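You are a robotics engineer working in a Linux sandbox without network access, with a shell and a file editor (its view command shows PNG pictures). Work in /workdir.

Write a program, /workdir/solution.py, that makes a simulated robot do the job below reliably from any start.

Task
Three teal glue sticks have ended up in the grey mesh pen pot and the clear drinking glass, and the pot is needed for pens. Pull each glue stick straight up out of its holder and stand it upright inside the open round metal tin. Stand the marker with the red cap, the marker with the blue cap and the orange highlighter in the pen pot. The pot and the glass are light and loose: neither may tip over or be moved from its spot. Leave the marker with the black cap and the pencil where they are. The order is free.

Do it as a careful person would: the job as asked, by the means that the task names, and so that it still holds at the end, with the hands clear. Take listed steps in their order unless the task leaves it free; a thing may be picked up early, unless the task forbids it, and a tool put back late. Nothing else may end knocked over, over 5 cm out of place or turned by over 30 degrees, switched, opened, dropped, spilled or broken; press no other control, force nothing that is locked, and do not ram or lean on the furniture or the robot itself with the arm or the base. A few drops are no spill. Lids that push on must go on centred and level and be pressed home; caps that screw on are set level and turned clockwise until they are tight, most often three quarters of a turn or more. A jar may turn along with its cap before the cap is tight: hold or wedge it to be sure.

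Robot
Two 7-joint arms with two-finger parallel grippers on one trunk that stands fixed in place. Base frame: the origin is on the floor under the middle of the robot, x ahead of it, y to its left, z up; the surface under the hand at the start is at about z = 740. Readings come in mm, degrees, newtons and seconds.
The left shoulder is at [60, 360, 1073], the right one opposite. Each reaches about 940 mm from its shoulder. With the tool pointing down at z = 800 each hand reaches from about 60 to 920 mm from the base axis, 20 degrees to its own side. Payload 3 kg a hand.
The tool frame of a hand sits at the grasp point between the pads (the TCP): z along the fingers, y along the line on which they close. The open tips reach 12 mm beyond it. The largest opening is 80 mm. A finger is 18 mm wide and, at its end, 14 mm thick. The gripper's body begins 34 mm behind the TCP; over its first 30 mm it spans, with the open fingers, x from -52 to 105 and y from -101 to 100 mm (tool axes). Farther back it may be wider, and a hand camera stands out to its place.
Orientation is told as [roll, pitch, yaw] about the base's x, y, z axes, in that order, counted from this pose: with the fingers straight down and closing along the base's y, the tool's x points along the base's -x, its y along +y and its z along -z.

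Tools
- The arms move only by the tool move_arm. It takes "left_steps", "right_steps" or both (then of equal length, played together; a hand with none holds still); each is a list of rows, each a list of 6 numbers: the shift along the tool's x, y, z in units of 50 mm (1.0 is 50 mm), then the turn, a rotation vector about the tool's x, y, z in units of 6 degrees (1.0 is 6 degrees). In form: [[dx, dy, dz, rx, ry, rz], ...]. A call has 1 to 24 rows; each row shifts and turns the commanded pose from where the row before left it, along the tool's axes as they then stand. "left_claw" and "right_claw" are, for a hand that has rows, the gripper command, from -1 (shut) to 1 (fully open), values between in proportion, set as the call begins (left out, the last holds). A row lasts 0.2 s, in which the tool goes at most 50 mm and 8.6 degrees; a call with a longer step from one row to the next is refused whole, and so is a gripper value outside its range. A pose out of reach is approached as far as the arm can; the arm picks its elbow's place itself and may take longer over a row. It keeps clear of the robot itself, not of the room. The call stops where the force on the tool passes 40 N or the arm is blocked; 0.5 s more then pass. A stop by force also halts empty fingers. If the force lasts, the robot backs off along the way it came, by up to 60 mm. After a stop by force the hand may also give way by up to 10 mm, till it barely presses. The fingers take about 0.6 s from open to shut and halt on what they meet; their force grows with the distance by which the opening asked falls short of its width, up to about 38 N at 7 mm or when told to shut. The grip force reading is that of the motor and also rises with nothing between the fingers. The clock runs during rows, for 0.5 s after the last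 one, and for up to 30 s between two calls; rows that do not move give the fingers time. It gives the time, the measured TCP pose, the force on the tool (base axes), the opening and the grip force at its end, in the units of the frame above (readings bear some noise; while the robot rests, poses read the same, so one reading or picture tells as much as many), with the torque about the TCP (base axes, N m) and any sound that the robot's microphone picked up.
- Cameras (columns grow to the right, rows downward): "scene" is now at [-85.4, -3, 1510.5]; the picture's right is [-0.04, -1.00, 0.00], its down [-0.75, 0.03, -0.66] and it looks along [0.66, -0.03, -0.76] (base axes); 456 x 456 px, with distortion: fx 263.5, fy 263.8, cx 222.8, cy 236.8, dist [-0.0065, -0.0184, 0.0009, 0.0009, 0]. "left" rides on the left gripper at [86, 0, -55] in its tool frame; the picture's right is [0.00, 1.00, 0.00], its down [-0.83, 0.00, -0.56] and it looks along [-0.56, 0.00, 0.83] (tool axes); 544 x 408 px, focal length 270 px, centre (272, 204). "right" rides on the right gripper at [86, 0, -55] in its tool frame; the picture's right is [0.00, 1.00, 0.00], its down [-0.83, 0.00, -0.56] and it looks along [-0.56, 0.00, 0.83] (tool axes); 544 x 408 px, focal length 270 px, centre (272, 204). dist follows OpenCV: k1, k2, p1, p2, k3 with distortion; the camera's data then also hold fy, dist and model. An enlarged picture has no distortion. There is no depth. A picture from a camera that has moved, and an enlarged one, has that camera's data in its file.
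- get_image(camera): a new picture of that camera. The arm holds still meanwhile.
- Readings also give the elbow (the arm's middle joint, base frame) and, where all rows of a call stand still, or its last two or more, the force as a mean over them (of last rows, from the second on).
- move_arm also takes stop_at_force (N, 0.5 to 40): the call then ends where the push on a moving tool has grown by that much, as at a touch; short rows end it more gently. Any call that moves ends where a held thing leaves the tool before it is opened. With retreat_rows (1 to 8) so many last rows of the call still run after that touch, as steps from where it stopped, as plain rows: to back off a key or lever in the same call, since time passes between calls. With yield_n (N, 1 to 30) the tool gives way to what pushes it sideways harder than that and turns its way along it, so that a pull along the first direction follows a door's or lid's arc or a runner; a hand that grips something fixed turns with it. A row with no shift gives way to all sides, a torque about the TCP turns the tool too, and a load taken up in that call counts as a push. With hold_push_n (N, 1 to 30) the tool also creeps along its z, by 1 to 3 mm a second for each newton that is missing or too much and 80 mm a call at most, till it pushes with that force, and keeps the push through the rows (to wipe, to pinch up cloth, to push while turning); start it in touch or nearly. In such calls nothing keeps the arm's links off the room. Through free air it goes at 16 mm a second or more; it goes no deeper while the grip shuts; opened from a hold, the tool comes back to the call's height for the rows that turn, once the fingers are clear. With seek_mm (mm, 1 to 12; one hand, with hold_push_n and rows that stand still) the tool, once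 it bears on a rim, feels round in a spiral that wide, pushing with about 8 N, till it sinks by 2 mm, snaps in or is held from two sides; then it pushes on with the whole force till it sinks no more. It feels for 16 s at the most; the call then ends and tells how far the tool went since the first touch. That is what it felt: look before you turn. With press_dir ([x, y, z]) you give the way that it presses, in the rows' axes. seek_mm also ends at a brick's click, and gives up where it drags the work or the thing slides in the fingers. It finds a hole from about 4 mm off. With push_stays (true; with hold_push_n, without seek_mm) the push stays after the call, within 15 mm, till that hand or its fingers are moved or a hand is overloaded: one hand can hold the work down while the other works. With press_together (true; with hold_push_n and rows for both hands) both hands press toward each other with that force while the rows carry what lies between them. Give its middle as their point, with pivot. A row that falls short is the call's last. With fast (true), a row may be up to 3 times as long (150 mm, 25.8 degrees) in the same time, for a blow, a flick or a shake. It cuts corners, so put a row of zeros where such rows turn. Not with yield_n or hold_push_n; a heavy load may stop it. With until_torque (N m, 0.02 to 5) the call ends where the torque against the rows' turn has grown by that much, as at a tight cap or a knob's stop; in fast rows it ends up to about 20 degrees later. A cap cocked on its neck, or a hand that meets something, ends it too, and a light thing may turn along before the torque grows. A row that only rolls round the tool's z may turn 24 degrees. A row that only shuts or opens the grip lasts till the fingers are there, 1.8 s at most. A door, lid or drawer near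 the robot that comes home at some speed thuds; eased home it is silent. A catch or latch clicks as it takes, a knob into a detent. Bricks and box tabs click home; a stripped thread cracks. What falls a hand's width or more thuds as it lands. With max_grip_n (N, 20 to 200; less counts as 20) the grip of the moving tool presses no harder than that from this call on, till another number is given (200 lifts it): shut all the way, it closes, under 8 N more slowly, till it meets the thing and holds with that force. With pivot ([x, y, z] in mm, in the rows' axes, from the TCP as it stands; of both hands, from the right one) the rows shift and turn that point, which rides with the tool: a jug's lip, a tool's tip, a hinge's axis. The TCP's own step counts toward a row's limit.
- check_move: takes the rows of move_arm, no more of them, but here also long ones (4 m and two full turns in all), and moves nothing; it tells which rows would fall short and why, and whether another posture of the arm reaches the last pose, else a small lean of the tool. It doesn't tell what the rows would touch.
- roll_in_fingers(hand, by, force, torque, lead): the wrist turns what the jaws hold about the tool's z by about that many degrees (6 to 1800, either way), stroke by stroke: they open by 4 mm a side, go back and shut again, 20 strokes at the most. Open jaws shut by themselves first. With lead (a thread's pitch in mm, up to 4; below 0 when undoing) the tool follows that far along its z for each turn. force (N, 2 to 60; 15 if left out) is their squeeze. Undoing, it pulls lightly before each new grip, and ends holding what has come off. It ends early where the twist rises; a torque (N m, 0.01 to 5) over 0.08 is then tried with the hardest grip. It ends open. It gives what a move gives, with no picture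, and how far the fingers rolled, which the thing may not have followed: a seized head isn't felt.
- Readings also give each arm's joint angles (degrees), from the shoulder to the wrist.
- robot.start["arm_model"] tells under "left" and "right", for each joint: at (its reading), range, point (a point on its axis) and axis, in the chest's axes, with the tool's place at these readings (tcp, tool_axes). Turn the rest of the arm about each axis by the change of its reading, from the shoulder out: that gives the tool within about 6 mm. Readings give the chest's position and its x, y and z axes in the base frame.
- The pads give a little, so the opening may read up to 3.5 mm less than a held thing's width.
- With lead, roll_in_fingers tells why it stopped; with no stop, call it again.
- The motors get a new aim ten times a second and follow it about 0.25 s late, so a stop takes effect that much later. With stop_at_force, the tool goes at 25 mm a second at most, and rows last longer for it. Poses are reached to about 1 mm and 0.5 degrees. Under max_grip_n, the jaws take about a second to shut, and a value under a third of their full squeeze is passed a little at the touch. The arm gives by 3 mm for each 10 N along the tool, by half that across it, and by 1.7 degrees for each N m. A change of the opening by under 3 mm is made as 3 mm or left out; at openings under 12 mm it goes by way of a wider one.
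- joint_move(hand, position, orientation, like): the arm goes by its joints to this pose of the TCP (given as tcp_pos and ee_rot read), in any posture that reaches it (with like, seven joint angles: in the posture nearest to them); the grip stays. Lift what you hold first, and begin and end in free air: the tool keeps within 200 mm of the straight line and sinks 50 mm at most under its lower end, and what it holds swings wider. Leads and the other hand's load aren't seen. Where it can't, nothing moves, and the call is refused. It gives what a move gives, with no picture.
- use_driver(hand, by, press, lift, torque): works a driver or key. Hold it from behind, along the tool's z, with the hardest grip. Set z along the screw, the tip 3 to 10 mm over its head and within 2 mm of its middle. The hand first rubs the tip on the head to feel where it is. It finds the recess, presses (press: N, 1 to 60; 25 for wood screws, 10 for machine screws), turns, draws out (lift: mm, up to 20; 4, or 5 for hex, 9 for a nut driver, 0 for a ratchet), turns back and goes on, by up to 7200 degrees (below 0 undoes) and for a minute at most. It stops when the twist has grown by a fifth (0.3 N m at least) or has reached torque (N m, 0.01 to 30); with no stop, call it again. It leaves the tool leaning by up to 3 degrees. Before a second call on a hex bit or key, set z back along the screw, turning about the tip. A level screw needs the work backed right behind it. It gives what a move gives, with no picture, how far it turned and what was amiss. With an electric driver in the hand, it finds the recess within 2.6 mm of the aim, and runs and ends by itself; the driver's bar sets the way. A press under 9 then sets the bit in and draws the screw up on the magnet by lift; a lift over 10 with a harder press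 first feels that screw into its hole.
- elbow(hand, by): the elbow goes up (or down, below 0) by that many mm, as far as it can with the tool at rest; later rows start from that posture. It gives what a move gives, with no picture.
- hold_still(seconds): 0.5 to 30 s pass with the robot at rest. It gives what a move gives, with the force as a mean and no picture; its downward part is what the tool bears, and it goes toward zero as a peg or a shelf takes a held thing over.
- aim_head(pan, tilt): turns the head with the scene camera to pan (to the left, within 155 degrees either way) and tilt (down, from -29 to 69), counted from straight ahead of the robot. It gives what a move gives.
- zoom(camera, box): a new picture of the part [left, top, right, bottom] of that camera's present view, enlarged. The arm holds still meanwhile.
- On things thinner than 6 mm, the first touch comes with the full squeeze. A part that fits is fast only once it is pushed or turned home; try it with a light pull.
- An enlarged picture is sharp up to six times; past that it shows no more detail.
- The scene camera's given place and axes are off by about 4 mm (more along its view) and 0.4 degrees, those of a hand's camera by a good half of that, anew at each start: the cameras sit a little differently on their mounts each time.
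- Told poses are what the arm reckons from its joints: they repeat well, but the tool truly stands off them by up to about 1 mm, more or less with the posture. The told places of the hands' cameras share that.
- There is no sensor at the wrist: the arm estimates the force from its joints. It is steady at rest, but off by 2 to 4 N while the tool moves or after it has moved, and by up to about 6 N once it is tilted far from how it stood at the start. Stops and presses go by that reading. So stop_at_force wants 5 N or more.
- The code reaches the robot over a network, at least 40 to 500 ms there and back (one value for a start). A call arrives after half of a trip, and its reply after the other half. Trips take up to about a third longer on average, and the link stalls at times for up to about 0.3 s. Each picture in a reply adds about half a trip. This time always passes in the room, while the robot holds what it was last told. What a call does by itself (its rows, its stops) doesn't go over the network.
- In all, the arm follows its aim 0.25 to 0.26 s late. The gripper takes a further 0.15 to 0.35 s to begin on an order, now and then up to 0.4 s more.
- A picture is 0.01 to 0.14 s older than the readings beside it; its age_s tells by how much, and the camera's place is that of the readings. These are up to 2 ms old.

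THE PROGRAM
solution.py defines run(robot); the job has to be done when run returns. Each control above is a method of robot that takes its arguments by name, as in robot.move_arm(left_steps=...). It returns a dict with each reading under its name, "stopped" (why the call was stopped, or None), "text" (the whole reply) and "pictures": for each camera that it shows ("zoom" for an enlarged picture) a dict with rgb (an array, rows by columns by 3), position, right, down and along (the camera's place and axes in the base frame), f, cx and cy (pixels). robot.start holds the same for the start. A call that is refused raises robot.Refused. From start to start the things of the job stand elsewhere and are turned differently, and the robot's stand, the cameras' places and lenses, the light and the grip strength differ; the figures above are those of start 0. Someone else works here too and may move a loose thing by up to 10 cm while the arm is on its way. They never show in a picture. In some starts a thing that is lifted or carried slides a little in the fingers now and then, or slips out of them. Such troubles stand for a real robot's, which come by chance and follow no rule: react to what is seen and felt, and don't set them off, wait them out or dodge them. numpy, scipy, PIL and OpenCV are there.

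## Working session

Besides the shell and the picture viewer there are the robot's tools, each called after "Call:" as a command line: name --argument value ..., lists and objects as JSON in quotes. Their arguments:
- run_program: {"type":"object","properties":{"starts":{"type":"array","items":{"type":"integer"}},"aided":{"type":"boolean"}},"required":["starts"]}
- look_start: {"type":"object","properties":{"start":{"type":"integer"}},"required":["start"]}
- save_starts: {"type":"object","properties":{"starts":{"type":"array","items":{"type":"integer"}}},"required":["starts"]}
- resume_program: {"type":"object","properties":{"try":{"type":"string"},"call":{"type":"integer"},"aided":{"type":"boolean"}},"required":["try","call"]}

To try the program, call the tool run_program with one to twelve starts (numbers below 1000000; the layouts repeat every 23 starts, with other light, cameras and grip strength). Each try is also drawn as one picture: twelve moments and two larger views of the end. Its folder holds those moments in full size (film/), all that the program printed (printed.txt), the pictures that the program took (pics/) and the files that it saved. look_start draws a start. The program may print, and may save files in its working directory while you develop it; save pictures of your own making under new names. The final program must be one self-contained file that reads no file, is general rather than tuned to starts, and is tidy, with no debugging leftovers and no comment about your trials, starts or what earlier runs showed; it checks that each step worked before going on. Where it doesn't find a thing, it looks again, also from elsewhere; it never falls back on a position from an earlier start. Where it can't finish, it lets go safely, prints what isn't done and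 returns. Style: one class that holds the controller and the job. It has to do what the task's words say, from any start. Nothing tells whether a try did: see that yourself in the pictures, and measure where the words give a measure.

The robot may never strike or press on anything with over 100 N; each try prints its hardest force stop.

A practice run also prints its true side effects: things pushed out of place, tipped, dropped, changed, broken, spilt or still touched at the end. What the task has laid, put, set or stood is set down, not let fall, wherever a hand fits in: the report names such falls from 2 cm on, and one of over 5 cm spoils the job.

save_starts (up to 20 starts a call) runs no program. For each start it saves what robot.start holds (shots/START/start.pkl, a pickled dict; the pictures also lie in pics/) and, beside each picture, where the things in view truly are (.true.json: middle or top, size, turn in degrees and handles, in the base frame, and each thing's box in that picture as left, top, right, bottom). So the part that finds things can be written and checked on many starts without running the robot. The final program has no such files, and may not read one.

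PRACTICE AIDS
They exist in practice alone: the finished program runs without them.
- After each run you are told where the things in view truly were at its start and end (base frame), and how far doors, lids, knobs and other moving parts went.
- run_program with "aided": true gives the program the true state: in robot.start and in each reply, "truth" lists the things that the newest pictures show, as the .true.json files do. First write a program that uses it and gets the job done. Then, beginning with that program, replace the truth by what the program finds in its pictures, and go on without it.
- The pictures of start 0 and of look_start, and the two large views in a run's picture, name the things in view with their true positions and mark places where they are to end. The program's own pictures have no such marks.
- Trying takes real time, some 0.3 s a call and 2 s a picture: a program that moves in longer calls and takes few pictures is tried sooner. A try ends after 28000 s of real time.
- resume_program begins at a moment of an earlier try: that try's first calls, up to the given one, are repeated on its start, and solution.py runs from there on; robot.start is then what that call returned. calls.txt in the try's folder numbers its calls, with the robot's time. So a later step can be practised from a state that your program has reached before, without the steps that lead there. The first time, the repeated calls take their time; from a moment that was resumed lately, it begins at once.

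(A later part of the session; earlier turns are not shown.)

Call:
run_program --starts '[1,2,4,7,10,15,18,21]' --aided true

```text
start 1: the program ran to its end; ended at 853 s after 479 calls; force stops 0; side effects: none; picture: runs/011_start1/film.png
truly, at the start (base frame, mm): glue stick middle [675.0, 50.0, 792.0], turned -90.0 degrees; tin top [662.0, -120.0, 744.0], turned 8.0 degrees; glue stick middle [705.0, 50.0, 792.0], turned -90.0 degrees; glue stick middle [680.0, -300.0, 800.0], turned -90.0 degrees; marker pen middle [559.0, 76.0, 749.0], turned -131.0 degrees; pen pot middle [690.0, 50.0, 789.0], turned -90.0 degrees; highlighter middle [649.0, 388.0, 748.0], turned 39.0 degrees; marker pen middle [608.0, 226.0, 749.0], turned 88.0 degrees; tumbler middle [680.0, -300.0, 786.0], turned -90.0 degrees; cable tin middle [662.0, -120.0, 775.0], turned 8.0 degrees; clear cables sticker middle [819.0, -144.0, 740.0], turned -106.0 degrees; backing of the cables sticker middle [822.0, -135.0, 740.0], turned -106.0 degrees
truly, at the end (base frame, mm): glue stick middle [676.0, 49.0, 792.0], turned -90.0 degrees; tin top [662.0, -120.0, 744.0], turned 8.0 degrees; glue stick middle [706.0, 49.0, 792.0], turned -90.0 degrees; glue stick middle [680.0, -300.0, 800.0], turned -90.0 degrees; marker pen middle [601.0, 121.0, 749.0], turned -178.0 degrees; pen pot middle [691.0, 49.0, 789.0], turned -90.0 degrees; highlighter middle [691.0, 69.0, 805.0], turned -84.0 degrees; marker pen middle [692.0, 25.0, 811.0], turned -5.0 degrees; tumbler middle [680.0, -300.0, 786.0], turned -90.0 degrees
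truly, parts that move: printer power button slides from 0 (shut) to 2 (open) mm: -0 at the start, -0 to -0 on the way, -0 at the end; printer test button slides from 0 (shut) to 2 (open) mm: -0 at the start, -0 to -0 on the way, -0 at the end; printer stop button slides from 0 (shut) to 2 (open) mm: -0 at the start, -0 to -0 on the way, -0 at the end; printer copy button slides from 0 (shut) to 2 (open) mm: -0 at the start, -0 to -0 on the way, -0 at the end; printer scan button slides from 0 (shut) to 2 (open) mm: -0 at the start, -0 to -0 on the way, -0 at the end
.9, -0.3] t0/-179
     plan ('left', [555.0, 118.8, 755.9], 'yaw -179 pitch 30 open 41.4 gap 12.0 cost 1.1') 0.0s
     refit red [601.0, 119.0, 749.0] el0 az-179 q0.80 e[-0.4, -2.7, -0.3] t0/-179
     plan ('left', [552.1, 118.4, 755.9], 'yaw -179 pitch 30 open 41.4 gap 12.0 cost 1.1') 0.0s
#431 t773    lowered off [-0.3, -0.5, -0.1] q [15, 35, 7, 123, -112, 15, -51]
Looking again: the fingers did not close on the red marker.
#436 t787 SURVEY
       ? None glue[909.0, -144.0, 752.0] el0 az-72 q0.35
       ? None red [603.0, 118.0, 749.0] el0 az-178 q0.80 e[1.8, -2.9, -0.3] t0/-178
#444 t797 inspect right glass
     glass [680.0, -300.4] q0.64 d1.2 e [-0.0, -0.4]
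       ? glass glue[681.0, -300.0, 800.0] el90 az0 q0.67 e[0.8, -0.1, 0.5] t0/-90
#449 t806 inspect right tin
     tin [662.0, -120.3] q0.71 d1.5 e [-0.0, -0.3]
#453 t811 inspect right pot
     pot [691.6, 48.9] q0.61 d1.9 e [0.6, -0.1]
       ? pot glue[676.0, 48.0, 792.0] el90 az0 q0.60 e[0.0, -0.8, 0.5] t0/-90
       ? pot glue[706.0, 49.0, 792.0] el90 az0 q0.42 e[-0.0, 0.0, 0.5] t0/-90
       ? pot blue[692.0, 26.0, 812.0] el90 az0 q0.65 e[0.3, 1.4, 0.5] t90/-5
       ? pot high[699.0, 67.0, 803.0] el66 az170 q0.37 e[8.2, -1.6, -1.8] t90/-84
#457 t815 FETCH glue[676.0, 48.0, 792.0] el90 az0 q0.60 e[0.0, -0.8, 0.5] t0/-90
     plan None 0.5s
Looking again: no hand can get at the glue stick.
#457 t815 SURVEY
     weak glass [682.2, -300.1] 0.33
       ? None red [603.0, 120.0, 751.0] el2 az-178 q0.71 e[2.4, -1.4, 1.7] t0/-178
#465 t826 inspect right glass
     glass [680.5, -300.3] q0.63 d1.8 e [0.5, -0.3]
       ? glass glue[681.0, -300.0, 800.0] el90 az0 q0.68 e[0.7, -0.0, 0.5] t0/-90
#470 t837 inspect right tin
     tin [661.7, -120.6] q0.69 d1.1 e [-0.3, -0.6]
#474 t843 inspect right pot
     pot [691.6, 48.9] q0.57 d0.2 e [0.6, -0.1]
       ? pot glue[676.0, 48.0, 792.0] el90 az0 q0.61 e[0.0, -0.6, 0.5] t0/-90
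       ? pot glue[706.0, 49.0, 792.0] el90 az0 q0.42 e[-0.1, -0.0, 0.5] t0/-90
       ? pot blue[692.0, 26.0, 812.0] el90 az0 q0.64 e[0.1, 1.2, 0.5] t90/-5
       ? pot high[699.0, 67.0, 803.0] el66 az170 q0.37 e[7.8, -1.8, -2.0] t90/-84
#478 t846 FETCH glue[676.0, 48.0, 792.0] el90 az0 q0.61 e[0.0, -0.6, 0.5] t0/-90
     plan None 0.5s
Looking again: no hand can get at the glue stick.
Not done: red marker not standing in the pot; glue stick not standing in the tin; glue stick not standing in the tin; glue stick not standing in the tin.
#479 t852 END lowest elbow [181.0, 65.0, 1141.0]

start 2: the program ran to its end; ended at 604 s after 443 calls; force stops 0; side effects: none; picture: runs/011_start2/film.png
truly, at the start (base frame, mm): glue stick middle [725.0, -50.0, 792.0], turned -90.0 degrees; tin top [666.0, -239.0, 744.0], turned 26.0 degrees; glue stick middle [755.0, -50.0, 792.0], turned -90.0 degrees; glue stick middle [730.0, -400.0, 800.0], turned -90.0 degrees; marker pen middle [779.0, 71.0, 749.0], turned -73.0 degrees; pen pot middle [740.0, -50.0, 789.0], turned -90.0 degrees; highlighter middle [682.0, 66.0, 748.0], turned 82.0 degrees; marker pen middle [672.0, 314.0, 749.0], turned -47.0 degrees; tumbler middle [730.0, -400.0, 786.0], turned -90.0 degrees; cable tin middle [666.0, -239.0, 775.0], turned 26.0 degrees; clear cables sticker middle [869.0, -244.0, 740.0], turned -106.0 degrees
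truly, at the end (base frame, mm): glue stick middle [698.0, -237.0, 792.0], turned -80.0 degrees; tin top [666.0, -239.0, 744.0], turned 26.0 degrees; glue stick middle [677.0, -271.0, 792.0], turned -70.0 degrees; glue stick middle [681.0, -210.0, 792.0], turned -135.0 degrees; marker pen middle [779.0, 71.0, 749.0], turned -73.0 degrees; pen pot middle [740.0, -50.0, 789.0], turned -90.0 degrees; highlighter middle [732.0, -42.0, 805.0], turned -25.0 degrees; marker pen middle [759.0, -53.0, 811.0], turned -27.0 degrees; tumbler middle [730.0, -400.0, 786.0], turned -90.0 degrees; cable tin middle [666.0, -239.0, 775.0], turned 26.0 degrees
truly, parts that move: printer power button slides from 0 (shut) to 2 (open) mm: -0 at the start, -0 to -0 on the way, -0 at the end; printer copy button slides from 0 (shut) to 2 (open) mm: -0 at the start, -0 to -0 on the way, -0 at the end; printer scan button slides from 0 (shut) to 2 (open) mm: -0 at the start, -0 to -0 on the way, -0 at the end; printer test button slides from 0 (shut) to 2 (open) mm: -0 at the start, -0 to -0 on the way, -0 at the end; printer stop button slides from 0 (shut) to 2 (open) mm: -0 at the start, -0 to -0 on the way, -0 at the end; printer paper flap turns from 0 (shut) to 90 (open) degrees: 90 at the start, 90 to 90 on the way, 90 at the end; printer scanner unit turns from 0 (shut) to 62 (open) degrees: -0 at the start, -0 to -0 on the way, -0 at the end
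74.0, 749.0] el0 az-73 q0.64 e[2.2, 2.6, -0.3] t0/-73
#388 t521 inspect right glass
     glass [729.6, -400.2] q0.74 d1.2 e [-0.4, -0.2]
#393 t532 inspect right tin
     tin [667.0, -239.1] q0.70 d3.0 e [1.0, -0.1]
       ? tin glue[677.0, -271.0, 792.0] el90 az0 q0.51 e[-0.4, -0.1, 0.5] t0/-70
       ? tin glue[698.0, -237.0, 792.0] el90 az0 q0.53 e[-0.4, -0.2, 0.5] t0/-80
       ? tin glue[681.0, -210.0, 792.0] el90 az0 q0.51 e[-0.1, -0.4, 0.5] t0/-135
#397 t536 inspect right pot
     pot [740.0, -50.3] q0.66 d1.0 e [-0.0, -0.3]
       ? pot blue[760.0, -52.0, 812.0] el90 az0 q0.51 e[0.7, 1.0, 0.5] t90/-27
       ? pot high[731.0, -42.0, 805.0] el90 az0 q0.59 e[-0.8, -0.0, 0.0] t90/-25
#401 t542 FETCH red [781.0, 74.0, 749.0] el0 az-73 q0.64 e[2.2, 2.6, -0.3] t0/-73
     plan None 0.0s
Looking again: no hand can get at the red marker.
#401 t542 SURVEY
       ? None red [780.0, 73.0, 749.0] el0 az-73 q0.64 e[1.4, 1.9, -0.3] t0/-73
#409 t551 inspect right glass
     glass [729.6, -400.3] q0.74 d1.1 e [-0.4, -0.3]
#414 t562 inspect right tin
     tin [664.9, -238.8] q0.70 d2.6 e [-1.1, 0.2]
       ? tin glue[676.0, -271.0, 792.0] el90 az0 q0.51 e[-0.5, -0.0, 0.5] t0/-70
       ? tin glue[698.0, -237.0, 792.0] el90 az0 q0.52 e[-0.3, -0.2, 0.5] t0/-80
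       ? tin glue[681.0, -211.0, 792.0] el90 az0 q0.51 e[-0.1, -0.5, 0.5] t0/-135
#418 t566 inspect right pot
     pot [740.3, -50.2] q0.65 d0.6 e [0.3, -0.2]
       ? pot blue[760.0, -52.0, 812.0] el90 az0 q0.50 e[0.9, 1.1, 0.5] t90/-27
       ? pot high[731.0, -42.0, 805.0] el90 az0 q0.57 e[-0.7, 0.2, 0.0] t90/-25
#422 t571 FETCH red [780.0, 73.0, 749.0] el0 az-73 q0.64 e[1.4, 1.9, -0.3] t0/-73
     plan None 0.0s
Looking again: no hand can get at the red marker.
#422 t571 SURVEY
     weak glass [730.1, -399.3] 0.34
       ? None red [782.0, 74.0, 749.0] el0 az-73 q0.59 e[2.9, 2.8, -0.3] t0/-73
#430 t580 inspect right glass
     glass [730.2, -400.2] q0.70 d0.9 e [0.2, -0.2]
#435 t591 inspect right tin
     tin [665.4, -238.9] q0.70 d1.7 e [-0.6, 0.1]
       ? tin glue[677.0, -271.0, 792.0] el90 az0 q0.50 e[-0.1, -0.1, 0.5] t0/-70
       ? tin glue[698.0, -237.0, 792.0] el90 az0 q0.49 e[0.0, -0.2, 0.5] t0/-80
       ? tin glue[681.0, -211.0, 792.0] el90 az0 q0.50 e[0.5, -0.5, 0.5] t0/-135
#439 t595 inspect right pot
Looking again: the right hand fell short: out of reach.
Not done: blue marker not seen; highlighter not seen; red marker not standing in the pot.
#443 t604 END lowest elbow [380.0, -367.0, 1139.0]

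start 4: the program ran to its end; ended at 394 s after 270 calls; force stops 0; side effects: none; picture: runs/011_start4/film.png
truly, at the start (base frame, mm): glue stick middle [675.0, 0.0, 792.0], turned -90.0 degrees; tin top [626.0, -144.0, 744.0], turned -90.0 degrees; glue stick middle [705.0, 0.0, 792.0], turned -90.0 degrees; glue stick middle [680.0, -350.0, 800.0], turned -90.0 degrees; marker pen middle [575.0, -5.0, 749.0], turned 145.0 degrees; pen pot middle [690.0, 0.0, 789.0], turned -90.0 degrees; highlighter middle [537.0, 286.0, 748.0], turned 120.0 degrees; marker pen middle [658.0, 230.0, 749.0], turned 119.0 degrees; tumbler middle [680.0, -350.0, 786.0], turned -90.0 degrees; cable tin middle [626.0, -144.0, 775.0], turned -90.0 degrees; clear cables sticker middle [819.0, -194.0, 740.0], turned -106.0 degrees; backing of the cables sticker middle [822.0, -185.0, 740.0], turned -106.0 degrees; printer power button middle [876.0, 486.0, 913.0], slid to -0.0 (shut 0.0, open 2.0); printer stop button middle [946.0, 398.0, 913.0], slid to -0.0 (shut 0.0, open 2.0)
truly, at the end (base frame, mm): glue stick middle [657.0, -144.0, 792.0], turned -70.0 degrees; tin top [626.0, -144.0, 744.0], turned -90.0 degrees; glue stick middle [632.0, -176.0, 792.0], turned -70.0 degrees; glue stick middle [634.0, -113.0, 792.0], turned -155.0 degrees; marker pen middle [708.0, 3.0, 811.0], turned 24.0 degrees; pen pot middle [690.0, 0.0, 789.0], turned -90.0 degrees; highlighter middle [682.0, -21.0, 805.0], turned 15.0 degrees; marker pen middle [687.0, 20.0, 811.0], turned -14.0 degrees; tumbler middle [680.0, -350.0, 786.0], turned -90.0 degrees; cable tin middle [626.0, -144.0, 775.0], turned -90.0 degrees; printer power button middle [876.0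, 486.0, 913.0], slid to -0.0 (shut 0.0, open 2.0)
truly, parts that move: printer power button slides from 0 (shut) to 2 (open) mm: -0 at the start, -0 to -0 on the way, -0 at the end; printer stop button slides from 0 (shut) to 2 (open) mm: -0 at the start, -0 to -0 on the way, -0 at the end; printer copy button slides from 0 (shut) to 2 (open) mm: -0 at the start, -0 to -0 on the way, -0 at the end; printer test button slides from 0 (shut) to 2 (open) mm: -0 at the start, -0 to -0 on the way, -0 at the end; printer scan button slides from 0 (shut) to 2 (open) mm: -0 at the start, -0 to -0 on the way, -0 at the end
ot red [708.0, 3.0, 812.0] el90 az0 q0.55 e[-0.4, -0.0, 0.5] t90/24
       ? pot blue[687.0, 19.0, 812.0] el-90 az0 q0.51 e[0.5, -1.1, 0.5] t90/-14
#216 t302 FETCH high[649.0, 104.0, 748.0] el0 az168 q0.83 e[0.9, -1.2, 0.3] t0/168
     plan ('right', [599.0, 114.1, 755.9], 'yaw 168 pitch 30 open 40.6 gap 12.0 cost 1.2') 0.0s
     refit high[647.0, 106.0, 748.0] el0 az169 q0.88 e[-0.5, 0.7, 0.3] t0/168
     plan ('right', [597.5, 115.8, 755.9], 'yaw 169 pitch 30 open 40.6 gap 12.0 cost 1.2') 0.0s
#227 t322    lowered off [-0.5, 0.3, 0.2] q [60, 54, -19, 94, -30, 22, -91]
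#229 t327 DELIVER w 15.8
     pot [690.0, -1.0] q0.50 d0.9 e [-0.0, -1.0]
     plan ('right', [676.7, -23.1, 856.6], 'yaw 10 pitch -60 open 23.6 gap 6.2 cost 0.9') 0.1s
     held high[684.0, -21.0, 961.0] el90 az-125 fit [-0.8, -2.4, -0.7] q0.64 q0 0.52 -> high[685.0, -21.0, 959.0] el89 az-164 e[1.9, -0.1, -1.9] t90/-93
     plan ('right', [676.1, -23.2, 859.0], 'yaw 10 pitch -59 open 23.6 gap 6.2 cost 0.9') 0.1s
     held high[684.0, -21.0, 960.0] el90 az-70 e[1.3, 0.3, -0.7] t90/-93 fit [0.4, 0.3, -0.6] q0.67 q0 0.66 
      #242 t351 right [676.0, -23.2, 857.3] F [0.7, -0.4, -0.1] stopped in row 11 (right hand): the force on the tool change 
#242 t351    lowered off [-0.1, 0.0, -1.7] q [72, 58, -44, 117, 11, -31, 39]
#244 t354 inspect right pot
     pot [690.0, -0.2] q0.53 d0.8 e [-0.0, -0.2]
       ? pot red [707.0, 3.0, 812.0] el90 az0 q0.51 e[-0.7, 0.3, 0.5] t90/24
       ? pot blue[687.0, 19.0, 812.0] el-90 az0 q0.48 e[0.2, -0.8, 0.5] t90/-14
       ? pot high[682.0, -21.0, 805.0] el90 az0 q0.64 e[0.0, -0.1, 0.0] t90/15
#248 t358 SURVEY
     weak glass [679.8, -350.1] 0.40
       ? None high[847.0, -494.0, 748.0] el0 az-30 q0.40
#256 t368 inspect right glass
     glass [680.0, -350.0] q0.71 d0.2 e [-0.0, -0.0]
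#261 t379 inspect right tin
     tin [624.7, -144.2] q0.69 d0.7 e [-1.3, -0.2]
       ? tin glue[633.0, -113.0, 792.0] el90 az0 q0.50 e[-0.6, 0.3, 0.5] t0/-155
       ? tin glue[657.0, -144.0, 792.0] el90 az0 q0.55 e[-0.1, 0.1, 0.5] t0/-70
       ? tin glue[632.0, -176.0, 792.0] el90 az0 q0.50 e[0.3, 0.0, 0.5] t0/-70
#265 t384 inspect right pot
     pot [690.2, -0.2] q0.52 d1.8 e [0.2, -0.2]
       ? pot red [707.0, 3.0, 812.0] el90 az0 q0.51 e[-0.8, 0.2, 0.5] t90/24
       ? pot blue[687.0, 19.0, 812.0] el-90 az0 q0.49 e[0.5, -0.7, 0.5] t90/-14
       ? pot high[682.0, -21.0, 805.0] el90 az0 q0.65 e[0.1, -0.2, 0.0] t90/15
Done.
#270 t394 END lowest elbow [344.1, 237.1, 1177.9]

start 7: the program ran to its end; ended at 517 s after 328 calls; force stops 0; side effects: none; picture: runs/011_start7/film.png
truly, at the start (base frame, mm): glue stick middle [725.0, 0.0, 792.0], turned -90.0 degrees; tin top [650.0, -193.0, 744.0], turned 107.0 degrees; glue stick middle [755.0, 0.0, 792.0], turned -90.0 degrees; glue stick middle [730.0, -350.0, 800.0], turned -90.0 degrees; marker pen middle [652.0, 53.0, 749.0], turned 72.0 degrees; pen pot middle [740.0, 0.0, 789.0], turned -90.0 degrees; highlighter middle [627.0, 265.0, 748.0], turned -120.0 degrees; marker pen middle [733.0, 233.0, 749.0], turned -69.0 degrees; tumbler middle [730.0, -350.0, 786.0], turned -90.0 degrees; cable tin middle [650.0, -193.0, 775.0], turned 107.0 degrees
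truly, at the end (base frame, mm): glue stick middle [681.0, -193.0, 792.0], turned -70.0 degrees; tin top [650.0, -193.0, 744.0], turned 107.0 degrees; glue stick middle [660.0, -225.0, 792.0], turned -70.0 degrees; glue stick middle [648.0, -160.0, 792.0], turned -120.0 degrees; marker pen middle [739.0, -24.0, 811.0], turned 22.0 degrees; pen pot middle [740.0, 0.0, 789.0], turned -90.0 degrees; highlighter middle [756.0, -6.0, 805.0], turned -23.0 degrees; marker pen middle [749.0, 20.0, 811.0], turned -43.0 degrees; tumbler middle [730.0, -350.0, 786.0], turned -90.0 degrees; cable tin middle [650.0, -193.0, 775.0], turned 107.0 degrees
truly, parts that move: printer test button slides from 0 (shut) to 2 (open) mm: -0 at the start, -0 to -0 on the way, -0 at the end; printer power button slides from 0 (shut) to 2 (open) mm: -0 at the start, -0 to -0 on the way, -0 at the end; printer copy button slides from 0 (shut) to 2 (open) mm: -0 at the start, -0 to -0 on the way, -0 at the end; printer scan button slides from 0 (shut) to 2 (open) mm: -0 at the start, -0 to -0 on the way, -0 at the end
9, 0.1] t90/-143 fit [0.4, 0.1, 0.0] q0.50 q0 0.49 
      #275 t421 left [744.5, 22.3, 859.3] F [2.5, 5.8, 3.0] stopped in row 7 (left hand): the force on the tool changed  
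#275 t421    lowered off [-0.2, -0.1, 1.1] q [-16, 70, 57, 101, 19, -29, -73]
#277 t425 inspect left pot
     pot [740.2, -0.8] q0.51 d0.9 e [0.2, -0.8]
       ? pot blue[749.0, 19.0, 812.0] el-90 az0 q0.66 e[-0.5, -1.5, 0.5] t90/-43
       ? pot high[757.0, -6.0, 805.0] el-90 az0 q0.72 e[0.5, -0.4, 0.0] t90/-23
#281 t430 FETCH red [663.0, 148.0, 749.0] el0 az73 q0.66 e[-0.8, -2.1, -0.3] t0/74
     plan ('left', [677.2, 194.3, 755.9], 'yaw 73 pitch 30 open 41.4 gap 12.0 cost 1.0') 0.0s
     refit red [663.0, 149.0, 749.0] el0 az74 q0.76 e[-1.0, -0.8, -0.3] t0/74
     plan ('left', [676.5, 195.8, 755.9], 'yaw 74 pitch 30 open 41.4 gap 12.0 cost 1.0') 0.0s
#289 t443    lowered off [-0.2, -0.4, 0.4] q [36, 53, -33, 96, 68, 63, 41]
#291 t448 DELIVER w 19.2
     pot [740.4, -1.9] q0.47 d1.1 e [0.4, -1.9]
     plan ('left', [733.3, -26.0, 859.6], 'yaw 20 pitch -60 open 24.4 gap 5.8 cost 0.9') 0.1s
     held red [740.0, -23.0, 967.0] el90 az-7 fit [0.8, -1.9, 0.0] q0.34 q0 0.27 
      #299 t466 left [733.0, -26.3, 859.8] F [0.4, 3.1, 1.9] stopped in row 8 (left hand): the force on the tool changed  
#299 t466    lowered off [-0.3, -0.3, 0.2] q [84, 80, -65, 91, 12, 16, 75]
#301 t470 inspect left pot
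     weak pot [739.8, -0.5] 0.42
     pot [739.8, -0.5] q0.42 d1.6 e [-0.2, -0.5]
       ? pot red [739.0, -23.0, 812.0] el90 az0 q0.59 e[-0.2, 0.8, 0.5] t90/22
       ? pot blue[748.0, 19.0, 812.0] el-90 az0 q0.66 e[-0.6, -1.3, 0.5] t90/-43
       ? pot high[757.0, -7.0, 805.0] el-90 az0 q0.67 e[0.5, -0.6, 0.0] t90/-23
#306 t479 SURVEY
#314 t488 inspect right glass
     glass [729.4, -350.5] q0.73 d0.2 e [-0.6, -0.5]
#319 t500 inspect right tin
     tin [650.5, -193.8] q0.69 d0.4 e [0.5, -0.8]
       ? tin glue[681.0, -192.0, 792.0] el90 az0 q0.52 e[-0.3, 0.5, 0.5] t0/-70
       ? tin glue[659.0, -225.0, 792.0] el90 az0 q0.51 e[-0.6, -0.5, 0.5] t0/-70
       ? tin glue[647.0, -160.0, 792.0] el90 az0 q0.51 e[-0.7, 0.3, 0.5] t0/-120
#323 t505 inspect right pot
     pot [739.6, -0.2] q0.56 d0.3 e [-0.4, -0.2]
       ? pot red [739.0, -23.0, 812.0] el90 az0 q0.49 e[-0.3, 0.8, 0.5] t90/22
       ? pot blue[748.0, 19.0, 812.0] el-90 az0 q0.59 e[-1.0, -1.1, 0.5] t90/-43
       ? pot high[756.0, -6.0, 805.0] el-90 az0 q0.64 e[0.2, -0.2, 0.0] t90/-23
Done.
#328 t517 END lowest elbow [167.9, 52.1, 1093.9]

start 10: the program ran to its end; ended at 664 s after 411 calls; force stops 0; side effects: none; picture: runs/011_start10/film.png
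truly, at the start (base frame, mm): glue stick middle [675.0, 0.0, 792.0], turned -90.0 degrees; tin top [646.0, -215.0, 744.0], turned 91.0 degrees; glue stick middle [705.0, 0.0, 792.0], turned -90.0 degrees; glue stick middle [680.0, -350.0, 800.0], turned -90.0 degrees; marker pen middle [576.0, -91.0, 749.0], turned 1.0 degrees; pen pot middle [690.0, 0.0, 789.0], turned -90.0 degrees; highlighter middle [608.0, 266.0, 748.0], turned -118.0 degrees; marker pen middle [734.0, 429.0, 749.0], turned 113.0 degrees; tumbler middle [680.0, -350.0, 786.0], turned -90.0 degrees; cable tin middle [646.0, -215.0, 775.0], turned 91.0 degrees; clear hello sticker middle [824.0, 281.0, 740.0], turned -77.0 degrees; backing of the explore sticker middle [812.0, 128.0, 740.0], turned -97.0 degrees; backing of the hello sticker middle [822.0, 290.0, 740.0], turned -77.0 degrees; clear explore sticker middle [811.0, 119.0, 740.0], turned -97.0 degrees; printer test button middle [928.0, 420.0, 913.0], slid to -0.0 (shut 0.0, open 2.0); printer power button middle [876.0, 486.0, 913.0], slid to -0.0 (shut 0.0, open 2.0)
truly, at the end (base frame, mm): glue stick middle [681.0, -214.0, 792.0], turned -80.0 degrees; tin top [646.0, -215.0, 744.0], turned 91.0 degrees; glue stick middle [637.0, -183.0, 792.0], turned -117.0 degrees; glue stick middle [654.0, -248.0, 792.0], turned -25.0 degrees; marker pen middle [711.0, 2.0, 811.0], turned 26.0 degrees; pen pot middle [690.0, 0.0, 789.0], turned -90.0 degrees; highlighter middle [599.0, -80.0, 749.0], turned 0.0 degrees; marker pen middle [734.0, 429.0, 749.0], turned 113.0 degrees; tumbler middle [680.0, -350.0, 786.0], turned -90.0 degrees; cable tin middle [646.0, -215.0, 775.0], turned 91.0 degrees; printer power button middle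 [876.0, 486.0, 913.0], slid to -0.0 (shut 0.0, open 2.0)
truly, parts that move: printer test button slides from 0 (shut) to 2 (open) mm: -0 at the start, -0 to -0 on the way, -0 at the end; printer power button slides from 0 (shut) to 2 (open) mm: -0 at the start, -0 to -0 on the way, -0 at the end; printer copy button slides from 0 (shut) to 2 (open) mm: -0 at the start, -0 to -0 on the way, -0 at the end; printer scan button slides from 0 (shut) to 2 (open) mm: -0 at the start, -0 to -0 on the way, -0 at the end; printer stop button slides from 0 (shut) to 2 (open) mm: -0 at the start, -0 to -0 on the way, -0 at the end
e[2.6, -0.9, -0.3] t0/113
#342 t531 inspect right glass
     glass [679.3, -350.8] q0.62 d1.4 e [-0.7, -0.8]
#347 t544 inspect right tin
     tin [644.5, -215.9] q0.71 d1.1 e [-1.5, -0.9]
       ? tin glue[680.0, -214.0, 792.0] el90 az0 q0.52 e[-0.9, -0.3, 0.5] t0/-80
       ? tin glue[654.0, -248.0, 792.0] el90 az0 q0.52 e[-0.3, -0.2, 0.5] t0/-25
       ? tin glue[636.0, -183.0, 792.0] el90 az0 q0.50 e[-0.9, -0.1, 0.5] t0/-117
#351 t549 inspect right pot
Looking again: the right hand fell short: out of reach.
#354 t554 SURVEY
       ? None blue[737.0, 428.0, 749.0] el0 az112 q0.78 e[2.6, -1.0, -0.3] t0/113
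#362 t565 inspect right glass
     glass [679.0, -350.9] q0.60 d0.7 e [-1.0, -0.9]
#367 t576 inspect right tin
     tin [644.3, -215.0] q0.64 d1.8 e [-1.7, -0.0]
       ? tin glue[680.0, -214.0, 792.0] el90 az0 q0.52 e[-1.2, 0.3, 0.5] t0/-80
       ? tin glue[653.0, -248.0, 792.0] el90 az0 q0.51 e[-0.7, 0.2, 0.5] t0/-25
       ? tin glue[635.0, -183.0, 792.0] el90 az0 q0.49 e[-1.6, 0.5, 0.5] t0/-117
#371 t581 inspect right pot
Looking again: the right hand fell short: out of reach.
#374 t587 SURVEY
     weak glass [678.8, -351.5] 0.36
       ? None blue[738.0, 428.0, 749.0] el0 az111 q0.67 e[3.7, -0.9, -0.3] t0/113
#382 t598 inspect right glass
     glass [679.3, -350.7] q0.63 d0.9 e [-0.7, -0.7]
#387 t610 inspect right tin
     tin [644.5, -216.0] q0.72 d0.9 e [-1.5, -1.0]
       ? tin glue[680.0, -214.0, 792.0] el90 az0 q0.51 e[-1.0, -0.4, 0.5] t0/-80
       ? tin glue[654.0, -248.0, 792.0] el90 az0 q0.50 e[-0.4, -0.4, 0.5] t0/-25
       ? tin glue[636.0, -183.0, 792.0] el90 az0 q0.47 e[-0.9, -0.3, 0.5] t0/-117
#391 t615 inspect right pot
Looking again: the right hand fell short: out of reach.
     plan ('left', [548.5, 80.0, 755.6], 'yaw -180 pitch 30 open 23.6 gap 26.8 cost 3.5') 0.0s
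     held high[601.0, 82.0, 1008.0] el-0 az0 fit [-8.9, 1.3, -0.0] q0.59 q0 0.46 -> high[601.0, 83.0, 1000.0] el-9 az0 e[0.3, -0.5, -2.0] t7/0
     plan ('left', [546.8, -80.0, 755.3], 'yaw -180 pitch 39 open 23.6 gap 16.5 cost 3.4') 0.0s
     held high[601.0, -78.0, 1009.0] el0 az-0 fit [3.0, -0.5, 0.9] q0.71 q0 0.67 
      #407 t652 left [546.4, -80.3, 755.9] F [0.2, 2.1, 2.7] stopped in row 8 (left hand): the force on the tool changed  
#407 t652    lowered off [-0.4, -0.3, 0.6] q [81, 55, -42, 111, -46, 1, -74]
Not done: red marker not seen; blue marker not standing in the pot; highlighter not standing in the pot.
#411 t664 END lowest elbow [235.9, -630.8, 1119.0]

start 15: the program ran to its end; ended at 759 s after 464 calls; force stops 0; side effects: none; picture: runs/011_start15/film.png
truly, at the start (base frame, mm): glue stick middle [675.0, 0.0, 792.0], turned -90.0 degrees; tin top [612.0, -178.0, 744.0], turned 103.0 degrees; glue stick middle [705.0, 0.0, 792.0], turned -90.0 degrees; glue stick middle [680.0, -350.0, 800.0], turned -90.0 degrees; marker pen middle [621.0, 17.0, 749.0], turned 96.0 degrees; pen pot middle [690.0, 0.0, 789.0], turned -90.0 degrees; highlighter middle [564.0, 347.0, 748.0], turned 96.0 degrees; marker pen middle [629.0, 377.0, 749.0], turned 113.0 degrees; tumbler middle [680.0, -350.0, 786.0], turned -90.0 degrees; cable tin middle [612.0, -178.0, 775.0], turned 103.0 degrees; clear cables sticker middle [819.0, -194.0, 740.0], turned -106.0 degrees; backing of the cables sticker middle [822.0, -185.0, 740.0], turned -106.0 degrees
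truly, at the end (base frame, mm): glue stick middle [675.0, 0.0, 792.0], turned -90.0 degrees; tin top [612.0, -178.0, 744.0], turned 103.0 degrees; glue stick middle [705.0, 0.0, 792.0], turned -90.0 degrees; glue stick middle [680.0, -350.0, 800.0], turned -90.0 degrees; marker pen middle [620.0, 16.0, 749.0], turned 98.0 degrees; pen pot middle [690.0, 0.0, 789.0], turned -90.0 degrees; highlighter middle [690.0, -21.0, 805.0], turned -94.0 degrees; marker pen middle [601.0, 119.0, 749.0], turned 0.0 degrees; tumbler middle [680.0, -350.0, 786.0], turned -90.0 degrees; cable tin middle [612.0, -178.0, 775.0], turned 103.0 degrees; printer power button middle [876.0, 486.0, 913.0], slid to -0.0 (shut 0.0, open 2.0)
truly, parts that move: printer power button slides from 0 (shut) to 2 (open) mm: -0 at the start, -0 to -0 on the way, -0 at the end; printer copy button slides from 0 (shut) to 2 (open) mm: -0 at the start, -0 to -0 on the way, -0 at the end; printer scan button slides from 0 (shut) to 2 (open) mm: -0 at the start, -0 to -0 on the way, -0 at the end; printer test button slides from 0 (shut) to 2 (open) mm: -0 at the start, -0 to -0 on the way, -0 at the end; printer stop button slides from 0 (shut) to 2 (open) mm: -0 at the start, -0 to -0 on the way, -0 at the end
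1.4, 0.1, -0.3] t0/98
#398 t630 inspect right glass
     glass [680.1, -350.2] q0.71 d0.7 e [0.1, -0.2]
       ? glass glue[680.0, -350.0, 800.0] el90 az0 q0.68 e[0.5, 0.0, 0.5] t0/-90
#403 t642 inspect right tin
     tin [611.1, -178.5] q0.72 d2.2 e [-0.9, -0.5]
#407 t646 inspect right pot
     pot [691.1, -0.3] q0.65 d1.8 e [1.1, -0.3]
       ? pot glue[676.0, -0.0, 792.0] el90 az0 q0.55 e[0.5, -0.1, 0.5] t0/-90
       ? pot glue[706.0, -1.0, 792.0] el90 az0 q0.68 e[0.8, -0.9, 0.5] t0/-90
       ? pot high[690.0, -21.0, 805.0] el-90 az0 q0.38 e[-0.1, -0.5, 0.0] t90/-94
#411 t650 DELIVER w 16.0
     pot [689.6, 0.7] q0.56 d1.8 e [-0.4, 0.7]
     plan ('left', [683.2, 25.9, 859.2], 'yaw -30 pitch -60 open 24.4 gap 5.4 cost 0.5') 0.0s
     held blue[690.0, 23.0, 955.0] el-90 az160 fit [-2.3, -0.4, 1.4] q0.49 q0 0.41 
Looking again: the left hand fell short: out of reach.
#423 t674 SURVEY
     weak glass [680.7, -351.4] 0.39
       ? None red [619.0, 15.0, 749.0] el0 az98 q0.68 e[-0.6, -0.7, -0.3] t0/98
#431 t684 inspect right glass
     glass [680.0, -350.3] q0.72 d1.4 e [-0.0, -0.3]
       ? glass glue[680.0, -350.0, 800.0] el90 az0 q0.67 e[0.2, -0.0, 0.5] t0/-90
#436 t697 inspect right tin
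     tin [611.1, -178.6] q0.72 d0.1 e [-0.9, -0.6]
#440 t702 inspect right pot
     pot [690.8, -0.4] q0.66 d0.9 e [0.8, -0.4]
       ? pot glue[675.0, -0.0, 792.0] el90 az0 q0.55 e[0.3, -0.1, 0.5] t0/-90
       ? pot glue[706.0, -1.0, 792.0] el90 az0 q0.67 e[0.6, -0.8, 0.5] t0/-90
       ? pot high[690.0, -21.0, 805.0] el-90 az0 q0.39 e[-0.3, -0.5, 0.0] t90/-94
#444 t706 DELIVER w 16.0
     pot [689.8, 0.7] q0.56 d1.5 e [-0.2, 0.7]
     plan ('left', [683.4, 25.9, 859.2], 'yaw -30 pitch -60 open 24.4 gap 5.3 cost 0.5') 0.0s
     held blue[691.0, 24.0, 954.0] el-90 az157 fit [-2.1, -0.7, 1.3] q0.47 q0 0.41 
Looking again: the left hand fell short: out of reach.
     plan ('left', [552.3, 120.0, 756.1], 'yaw -180 pitch 30 open 24.4 gap 27.2 cost 4.6') 0.0s
     held blue[599.0, 121.0, 994.0] el-0 az0 fit [-1.0, -0.0, 0.1] q0.62 q0 0.57 
      #460 t747 left [552.5, 120.1, 756.1] F [0.7, 2.7, 2.3] stopped in row 8 (left hand): the force on the tool changed  
#460 t747    lowered off [0.2, 0.1, 0.0] q [-22, 46, 44, 126, -117, 36, -64]
Not done: red marker not standing in the pot; glue stick not standing in the tin; glue stick not standing in the tin; glue stick not standing in the tin; blue marker not standing in the pot.
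#464 t759 END lowest elbow [292.0, -139.1, 1137.0]

start 18: the program ran to its end; ended at 585 s after 411 calls; force stops 0; side effects: glue stick was dropped, not set down; glue stick was let fall 5 cm into its place; picture: runs/011_start18/film.png
truly, at the start (base frame, mm): glue stick middle [675.0, 50.0, 792.0], turned -90.0 degrees; tin top [640.0, -130.0, 744.0], turned -90.0 degrees; glue stick middle [705.0, 50.0, 792.0], turned -90.0 degrees; glue stick middle [680.0, -300.0, 800.0], turned -90.0 degrees; marker pen middle [531.0, -169.0, 749.0], turned -89.0 degrees; pen pot middle [690.0, 50.0, 789.0], turned -90.0 degrees; highlighter middle [647.0, 287.0, 748.0], turned -41.0 degrees; marker pen middle [679.0, 416.0, 749.0], turned -20.0 degrees; tumbler middle [680.0, -300.0, 786.0], turned -90.0 degrees; cable tin middle [640.0, -130.0, 775.0], turned -90.0 degrees; backing of the explore sticker middle [812.0, 178.0, 740.0], turned -97.0 degrees; clear explore sticker middle [811.0, 169.0, 740.0], turned -97.0 degrees; clear hello sticker middle [824.0, 331.0, 740.0], turned -77.0 degrees; backing of the hello sticker middle [822.0, 340.0, 740.0], turned -77.0 degrees
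truly, at the end (base frame, mm): glue stick middle [668.0, -112.0, 792.0], turned -140.0 degrees; tin top [640.0, -130.0, 744.0], turned -90.0 degrees; glue stick middle [630.0, -98.0, 792.0], turned -131.0 degrees; glue stick middle [680.0, -294.0, 800.0], turned -89.0 degrees; marker pen middle [679.0, -361.0, 750.0], turned 0.0 degrees; pen pot middle [690.0, 50.0, 789.0], turned -91.0 degrees; highlighter middle [647.0, 287.0, 748.0], turned -41.0 degrees; marker pen middle [679.0, 416.0, 749.0], turned -20.0 degrees; tumbler middle [680.0, -300.0, 786.0], turned -90.0 degrees; cable tin middle [640.0, -130.0, 775.0], turned -90.0 degrees
truly, parts that move: printer power button slides from 0 (shut) to 2 (open) mm: -0 at the start, -0 to -0 on the way, -0 at the end; printer copy button slides from 0 (shut) to 2 (open) mm: -0 at the start, -0 to -0 on the way, -0 at the end; printer stop button slides from 0 (shut) to 2 (open) mm: -0 at the start, -0 to -0 on the way, -0 at the end; top pedestal drawer slides from 0 (shut) to 455 (open) mm: 0 at the start, 0 to 0 on the way, 0 at the end; printer scan button slides from 0 (shut) to 2 (open) mm: -0 at the start, -0 to -0 on the way, -0 at the end
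short: out of reach.
#361 t506 SURVEY
     weak glass [679.1, -301.0] 0.39
       ? None blue[680.0, 417.0, 749.0] el0 az-20 q0.83 e[0.9, 1.3, -0.3] t0/-20
       ? None high[648.0, 286.0, 748.0] el0 az-41 q0.84 e[0.8, -0.5, 0.3] t0/-41
#369 t515 inspect right glass
     glass [678.8, -300.4] q0.64 d0.6 e [-1.2, -0.4]
       ? glass glue[680.0, -294.0, 800.0] el90 az0 q0.65 e[0.1, 0.0, 0.5] t0/-89
#374 t525 inspect right tin
     tin [638.6, -130.7] q0.59 d3.0 e [-1.4, -0.7]
       ? tin glue[630.0, -98.0, 792.0] el90 az0 q0.42 e[0.1, -0.1, 0.5] t0/-131
       ? tin glue[668.0, -113.0, 792.0] el90 az0 q0.57 e[-0.1, -0.9, 0.5] t0/-140
#378 t530 inspect right pot
Looking again: the right hand fell short: out of reach.
#381 t534 SURVEY
     weak glass [680.2, -301.0] 0.19
       ? None blue[681.0, 418.0, 749.0] el0 az-20 q0.78 e[2.2, 2.0, -0.3] t0/-20
       ? None high[648.0, 287.0, 748.0] el0 az-41 q0.80 e[0.9, -0.3, 0.3] t0/-41
#389 t543 inspect right glass
     glass [679.0, -300.2] q0.62 d1.4 e [-1.0, -0.2]
       ? glass glue[680.0, -294.0, 800.0] el90 az0 q0.64 e[0.1, 0.1, 0.5] t0/-89
#394 t554 inspect right tin
     tin [638.9, -130.8] q0.60 d0.3 e [-1.1, -0.8]
       ? tin glue[630.0, -98.0, 792.0] el90 az0 q0.40 e[0.1, -0.2, 0.5] t0/-131
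       ? tin glue[668.0, -113.0, 792.0] el90 az0 q0.56 e[0.1, -1.1, 0.5] t0/-140
#398 t560 inspect right pot
Looking again: the right hand fell short: out of reach.
      check: right hand would fall short: row 1, 2, 3, 4, 5, 6, 7, 8 (row 1: joint 1 at its end (1 is at the shoulder); short by 26.0 mm and 29.0 degrees; another posture of the arm reaches the last pose)
     plan ('right', [728.1, -360.0, 755.8], 'yaw 0 pitch 30 open 24.4 gap 5.3 cost 14.3') 0.0s
     held red [680.0, -360.0, 979.0] el0 az-0 fit [-6.4, -2.4, -1.8] q0.48 q0 0.27 -> red [679.0, -360.0, 971.0] el6 az-0 e[-2.3, 0.6, 0.4] t51/0
      check: right hand would fall short: row 8, 9, 10 (row 8: joint 1 at its end (1 is at the shoulder); short by 39.0 mm and 19.0 degrees; another posture of the arm reaches the last pose)
     plan None 0.0s
      #408 t579 right [726.8, -359.4, 763.8] F [3.4, -1.5, 1.2] stopped in row 13 (right hand): the force on the tool change 
#408 t579    lowered off [-1.3, 0.6, 23.8] q [151, -90, -105, 50, -70, 106, 21]
Not done: blue marker not standing in the pot; highlighter not standing in the pot; glue stick not standing in the tin; red marker not standing in the pot.
#411 t585 END lowest elbow [375.0, -444.0, 1049.9]

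start 21: the program ran to its end; ended at 762 s after 452 calls; force stops 0; side effects: none; picture: runs/011_start21/film.png
truly, at the start (base frame, mm): glue stick middle [725.0, -50.0, 792.0], turned -90.0 degrees; tin top [732.0, -199.0, 744.0], turned 176.0 degrees; glue stick middle [755.0, -50.0, 792.0], turned -90.0 degrees; glue stick middle [730.0, -400.0, 800.0], turned -90.0 degrees; marker pen middle [582.0, -158.0, 749.0], turned 86.0 degrees; pen pot middle [740.0, -50.0, 789.0], turned -90.0 degrees; highlighter middle [721.0, 338.0, 748.0], turned 124.0 degrees; marker pen middle [787.0, 121.0, 749.0], turned -93.0 degrees; tumbler middle [730.0, -400.0, 786.0], turned -90.0 degrees; printer scan button middle [961.0, 392.0, 913.0], slid to -0.0 (shut 0.0, open 2.0); backing of the hello sticker middle [872.0, 240.0, 740.0], turned -77.0 degrees; clear hello sticker middle [874.0, 231.0, 740.0], turned -77.0 degrees; printer test button middle [978.0, 370.0, 913.0], slid to -0.0 (shut 0.0, open 2.0); printer stop button middle [996.0, 348.0, 913.0], slid to -0.0 (shut 0.0, open 2.0); backing of the explore sticker middle [862.0, 78.0, 740.0], turned -97.0 degrees; clear explore sticker middle [861.0, 69.0, 740.0], turned -97.0 degrees
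truly, at the end (base frame, mm): glue stick middle [725.0, -50.0, 792.0], turned -90.0 degrees; tin top [732.0, -199.0, 744.0], turned 176.0 degrees; glue stick middle [755.0, -50.0, 792.0], turned -90.0 degrees; glue stick middle [730.0, -400.0, 800.0], turned -90.0 degrees; marker pen middle [581.0, -158.0, 749.0], turned 88.0 degrees; pen pot middle [740.0, -50.0, 789.0], turned -90.0 degrees; highlighter middle [739.0, -29.0, 805.0], turned -76.0 degrees; marker pen middle [640.0, 39.0, 749.0], turned 0.0 degrees; tumbler middle [730.0, -400.0, 786.0], turned -90.0 degrees; cable tin middle [732.0, -199.0, 775.0], turned 176.0 degrees
truly, parts that move: printer scan button slides from 0 (shut) to 2 (open) mm: -0 at the start, -0 to -0 on the way, -0 at the end; printer test button slides from 0 (shut) to 2 (open) mm: -0 at the start, -0 to -0 on the way, -0 at the end; printer stop button slides from 0 (shut) to 2 (open) mm: -0 at the start, -0 to -0 on the way, -0 at the end; printer power button slides from 0 (shut) to 2 (open) mm: -0 at the start, -0 to -0 on the way, -0 at the end; printer copy button slides from 0 (shut) to 2 (open) mm: -0 at the start, -0 to -0 on the way, -0 at the end; top pedestal drawer slides from 0 (shut) to 455 (open) mm: 0 at the start, 0 to 0 on the way, 0 at the end; printer paper flap turns from 0 (shut) to 90 (open) degrees: 90 at the start, 90 to 90 on the way, 90 at the end
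 792.0] el90 az0 q0.68 e[1.0, -1.2, 0.5] t0/-90
       ? pot high[740.0, -30.0, 805.0] el90 az0 q0.46 e[0.8, -1.2, 0.0] t90/-76
#395 t643 DELIVER w 15.7
     pot [739.7, -50.7] q0.61 d1.5 e [-0.3, -0.7]
     plan ('left', [730.9, -70.6, 859.0], 'yaw -10 pitch -57 open 24.4 gap 5.0 cost 0.8') 0.0s
     held blue[739.0, -71.0, 955.0] el-90 az19 fit [1.5, -0.6, 0.4] q0.51 q0 0.50 
      #404 t662 left [731.2, -70.8, 954.2] F [2.0, 2.2, 1.9] stopped in row 3 (left hand): the force on the tool changed  
#404 t662    lowered off [0.3, -0.2, 95.2] q [74, 57, -44, 94, 46, -7, 3]
Looking again: the blue marker met something on its way down.
#406 t669 SURVEY
     weak pot [740.9, -49.5] 0.37
     weak glass [726.8, -400.0] 0.18
       ? None red [579.0, -160.0, 749.0] el0 az88 q0.76 e[-1.8, -1.7, -0.3] t0/88
#414 t680 inspect right glass
     glass [729.7, -402.1] q0.63 d3.6 e [-0.3, -2.1]
       ? glass glue[730.0, -402.0, 800.0] el90 az0 q0.66 e[0.1, -2.1, 0.5] t0/-90
#419 t692 inspect right tin
     tin [731.2, -200.8] q0.65 d3.1 e [-0.8, -1.8]
#423 t698 inspect right pot
     pot [741.2, -51.7] q0.60 d2.2 e [1.2, -1.7]
       ? pot glue[726.0, -51.0, 792.0] el90 az0 q0.64 e[1.5, -1.4, 0.5] t0/-90
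       ? pot glue[756.0, -51.0, 792.0] el90 az0 q0.69 e[1.1, -1.0, 0.5] t0/-90
       ? pot high[740.0, -30.0, 805.0] el90 az0 q0.46 e[0.8, -1.1, 0.0] t90/-76
#427 t702 DELIVER w 15.7
     pot [739.5, -50.5] q0.60 d2.1 e [-0.5, -0.5]
     plan ('left', [730.8, -70.4, 859.0], 'yaw -10 pitch -57 open 24.4 gap 5.3 cost 0.8') 0.0s
     held blue[740.0, -71.0, 954.0] el-90 az-145 fit [1.4, -0.6, 0.5] q0.50 q0 0.49 
      #437 t722 left [730.5, -71.3, 954.1] F [0.2, 0.7, 0.9] stopped in row 3 (left hand): the force on the tool changed  
#437 t722    lowered off [-0.3, -0.9, 95.1] q [74, 57, -44, 94, 41, -6, 8]
Looking again: the blue marker met something on its way down.
     plan ('left', [592.5, 40.0, 757.6], 'yaw -180 pitch 33 open 24.4 gap 25.7 cost 3.8') 0.0s
     held blue[640.0, 41.0, 993.0] el0 az0 fit [3.0, -0.8, 0.1] q0.62 q0 0.59 
      #448 t750 left [592.2, 40.1, 757.3] F [0.6, 2.2, 1.8] stopped in row 7 (left hand): the force on the tool changed  
#448 t750    lowered off [-0.3, 0.1, -0.3] q [67, 50, -40, 119, -44, -10, -90]
Not done: red marker not standing in the pot; glue stick not standing in the tin; glue stick not standing in the tin; glue stick not standing in the tin; blue marker not standing in the pot.
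#452 t762 END lowest elbow [380.0, 419.1, 1096.9]
```

```bash
cd /workdir; for s in 1 2 4 7 10 15 18 21; do echo "== $s"; grep -E "Looking|check:|held thing|heard" runs/011_start$s/printed.txt | cut -c1-200 | uniq -c | head -13; done
```

```text
== 1
      3 Looking again: the fingers met something on their way to the glue stick.
      2 Looking again: the red marker was put on the desk for a better grip.
      2 Looking again: the fingers did not close on the red marker.
      1 Looking again: the right hand fell short: out of reach.
      1 Looking again: the red marker was put on the desk for a better grip.
      1 Looking again: the fingers did not close on the red marker.
      2 Looking again: no hand can get at the glue stick.
== 2
      1 Looking again: the glue stick met something on its way down.
      1 Looking again: the fingers did not close on the blue marker.
      9 Looking again: no hand can get at the red marker.
      1 Looking again: the right hand fell short: out of reach.
== 4
      1       #131 t176 left [655.0, 84.3, 980.7] F [-0.3, -0.1, -0.4] stopped in row 15 (left hand): the held thing left the tool; ['heard: thud']
      1 Looking again: the highlighter left the fingers.
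      1       check: left hand would fall short: row 2 (row 2: joint 6 at its end (1 is at the shoulder); short by 97.0 mm and 0.0 degrees; another posture of the arm reaches the last pose)
      1       check: left hand would fall short: row 4 (row 4: joint 6 at its end (1 is at the shoulder); short by 76.0 mm and 0.0 degrees; another posture of the arm reaches the last pose)
      1       check: left hand would fall short: row 4 (row 4: joint 6 at its end (1 is at the shoulder); short by 55.0 mm and 0.0 degrees; another posture of the arm reaches the last pose)
== 7
      1 Looking again: the fingers did not close on the red marker.
      1 Looking again: the red marker is not where it was.
      1 Looking again: the fingers did not close on the red marker.
== 10
      1       #68 t92 right [700.5, -1.1, 894.1] F [-0.6, -0.3, 0.6] stopped in row 4 (right hand): the held thing left the tool; 
      1 Looking again: the glue stick left the fingers.
      1       #106 t149 left [700.2, -2.2, 887.5] F [-1.0, 0.6, 1.9] stopped in row 4 (left hand): the held thing left the tool;  
      1 Looking again: the glue stick left the fingers.
      1 Looking again: the right hand fell short: out of reach.
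      1       #210 t323 right [705.7, -3.1, 976.1] F [3.8, -0.8, 2.1] stopped in row 4 (right hand): the held thing left the tool; 
      1 Looking again: the red marker left the fingers.
      1 Looking again: the left hand fell short: out of reach.
      7 Looking again: the right hand fell short: out of reach.
== 15
      3 Looking again: the fingers met something on their way to the glue stick.
      3 Looking again: the fingers did not close on the red marker.
      1 Looking again: the left hand fell short: out of reach.
      1 Looking again: the blue marker was put on the desk for a better grip.
      4 Looking again: the left hand fell short: out of reach.
== 18
      2 Looking again: the fingers met something on their way to the glue stick.
      1       #173 t239 right [676.9, -299.8, 942.0] F [1.8, -2.9, 0.0] stopped in row 8 (right hand): the held thing left the tool; 
      1 Looking again: the glue stick left the fingers.
      2 Looking again: the fingers did not close on the red marker.
      7 Looking again: the right hand fell short: out of reach.
      1       check: right hand would fall short: row 1, 2, 3, 4, 5, 6, 7, 8 (row 1: joint 1 at its end (1 is at the shoulder); short by 26.0 mm and 29.0 degrees; another posture of the arm reaches the last p
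      1       check: right hand would fall short: row 8, 9, 10 (row 8: joint 1 at its end (1 is at the shoulder); short by 39.0 mm and 19.0 degrees; another posture of the arm reaches the last pose)
== 21
      3 Looking again: the fingers met something on their way to the glue stick.
      3 Looking again: the fingers did not close on the red marker.
      6 Looking again: the blue marker met something on its way down.
```

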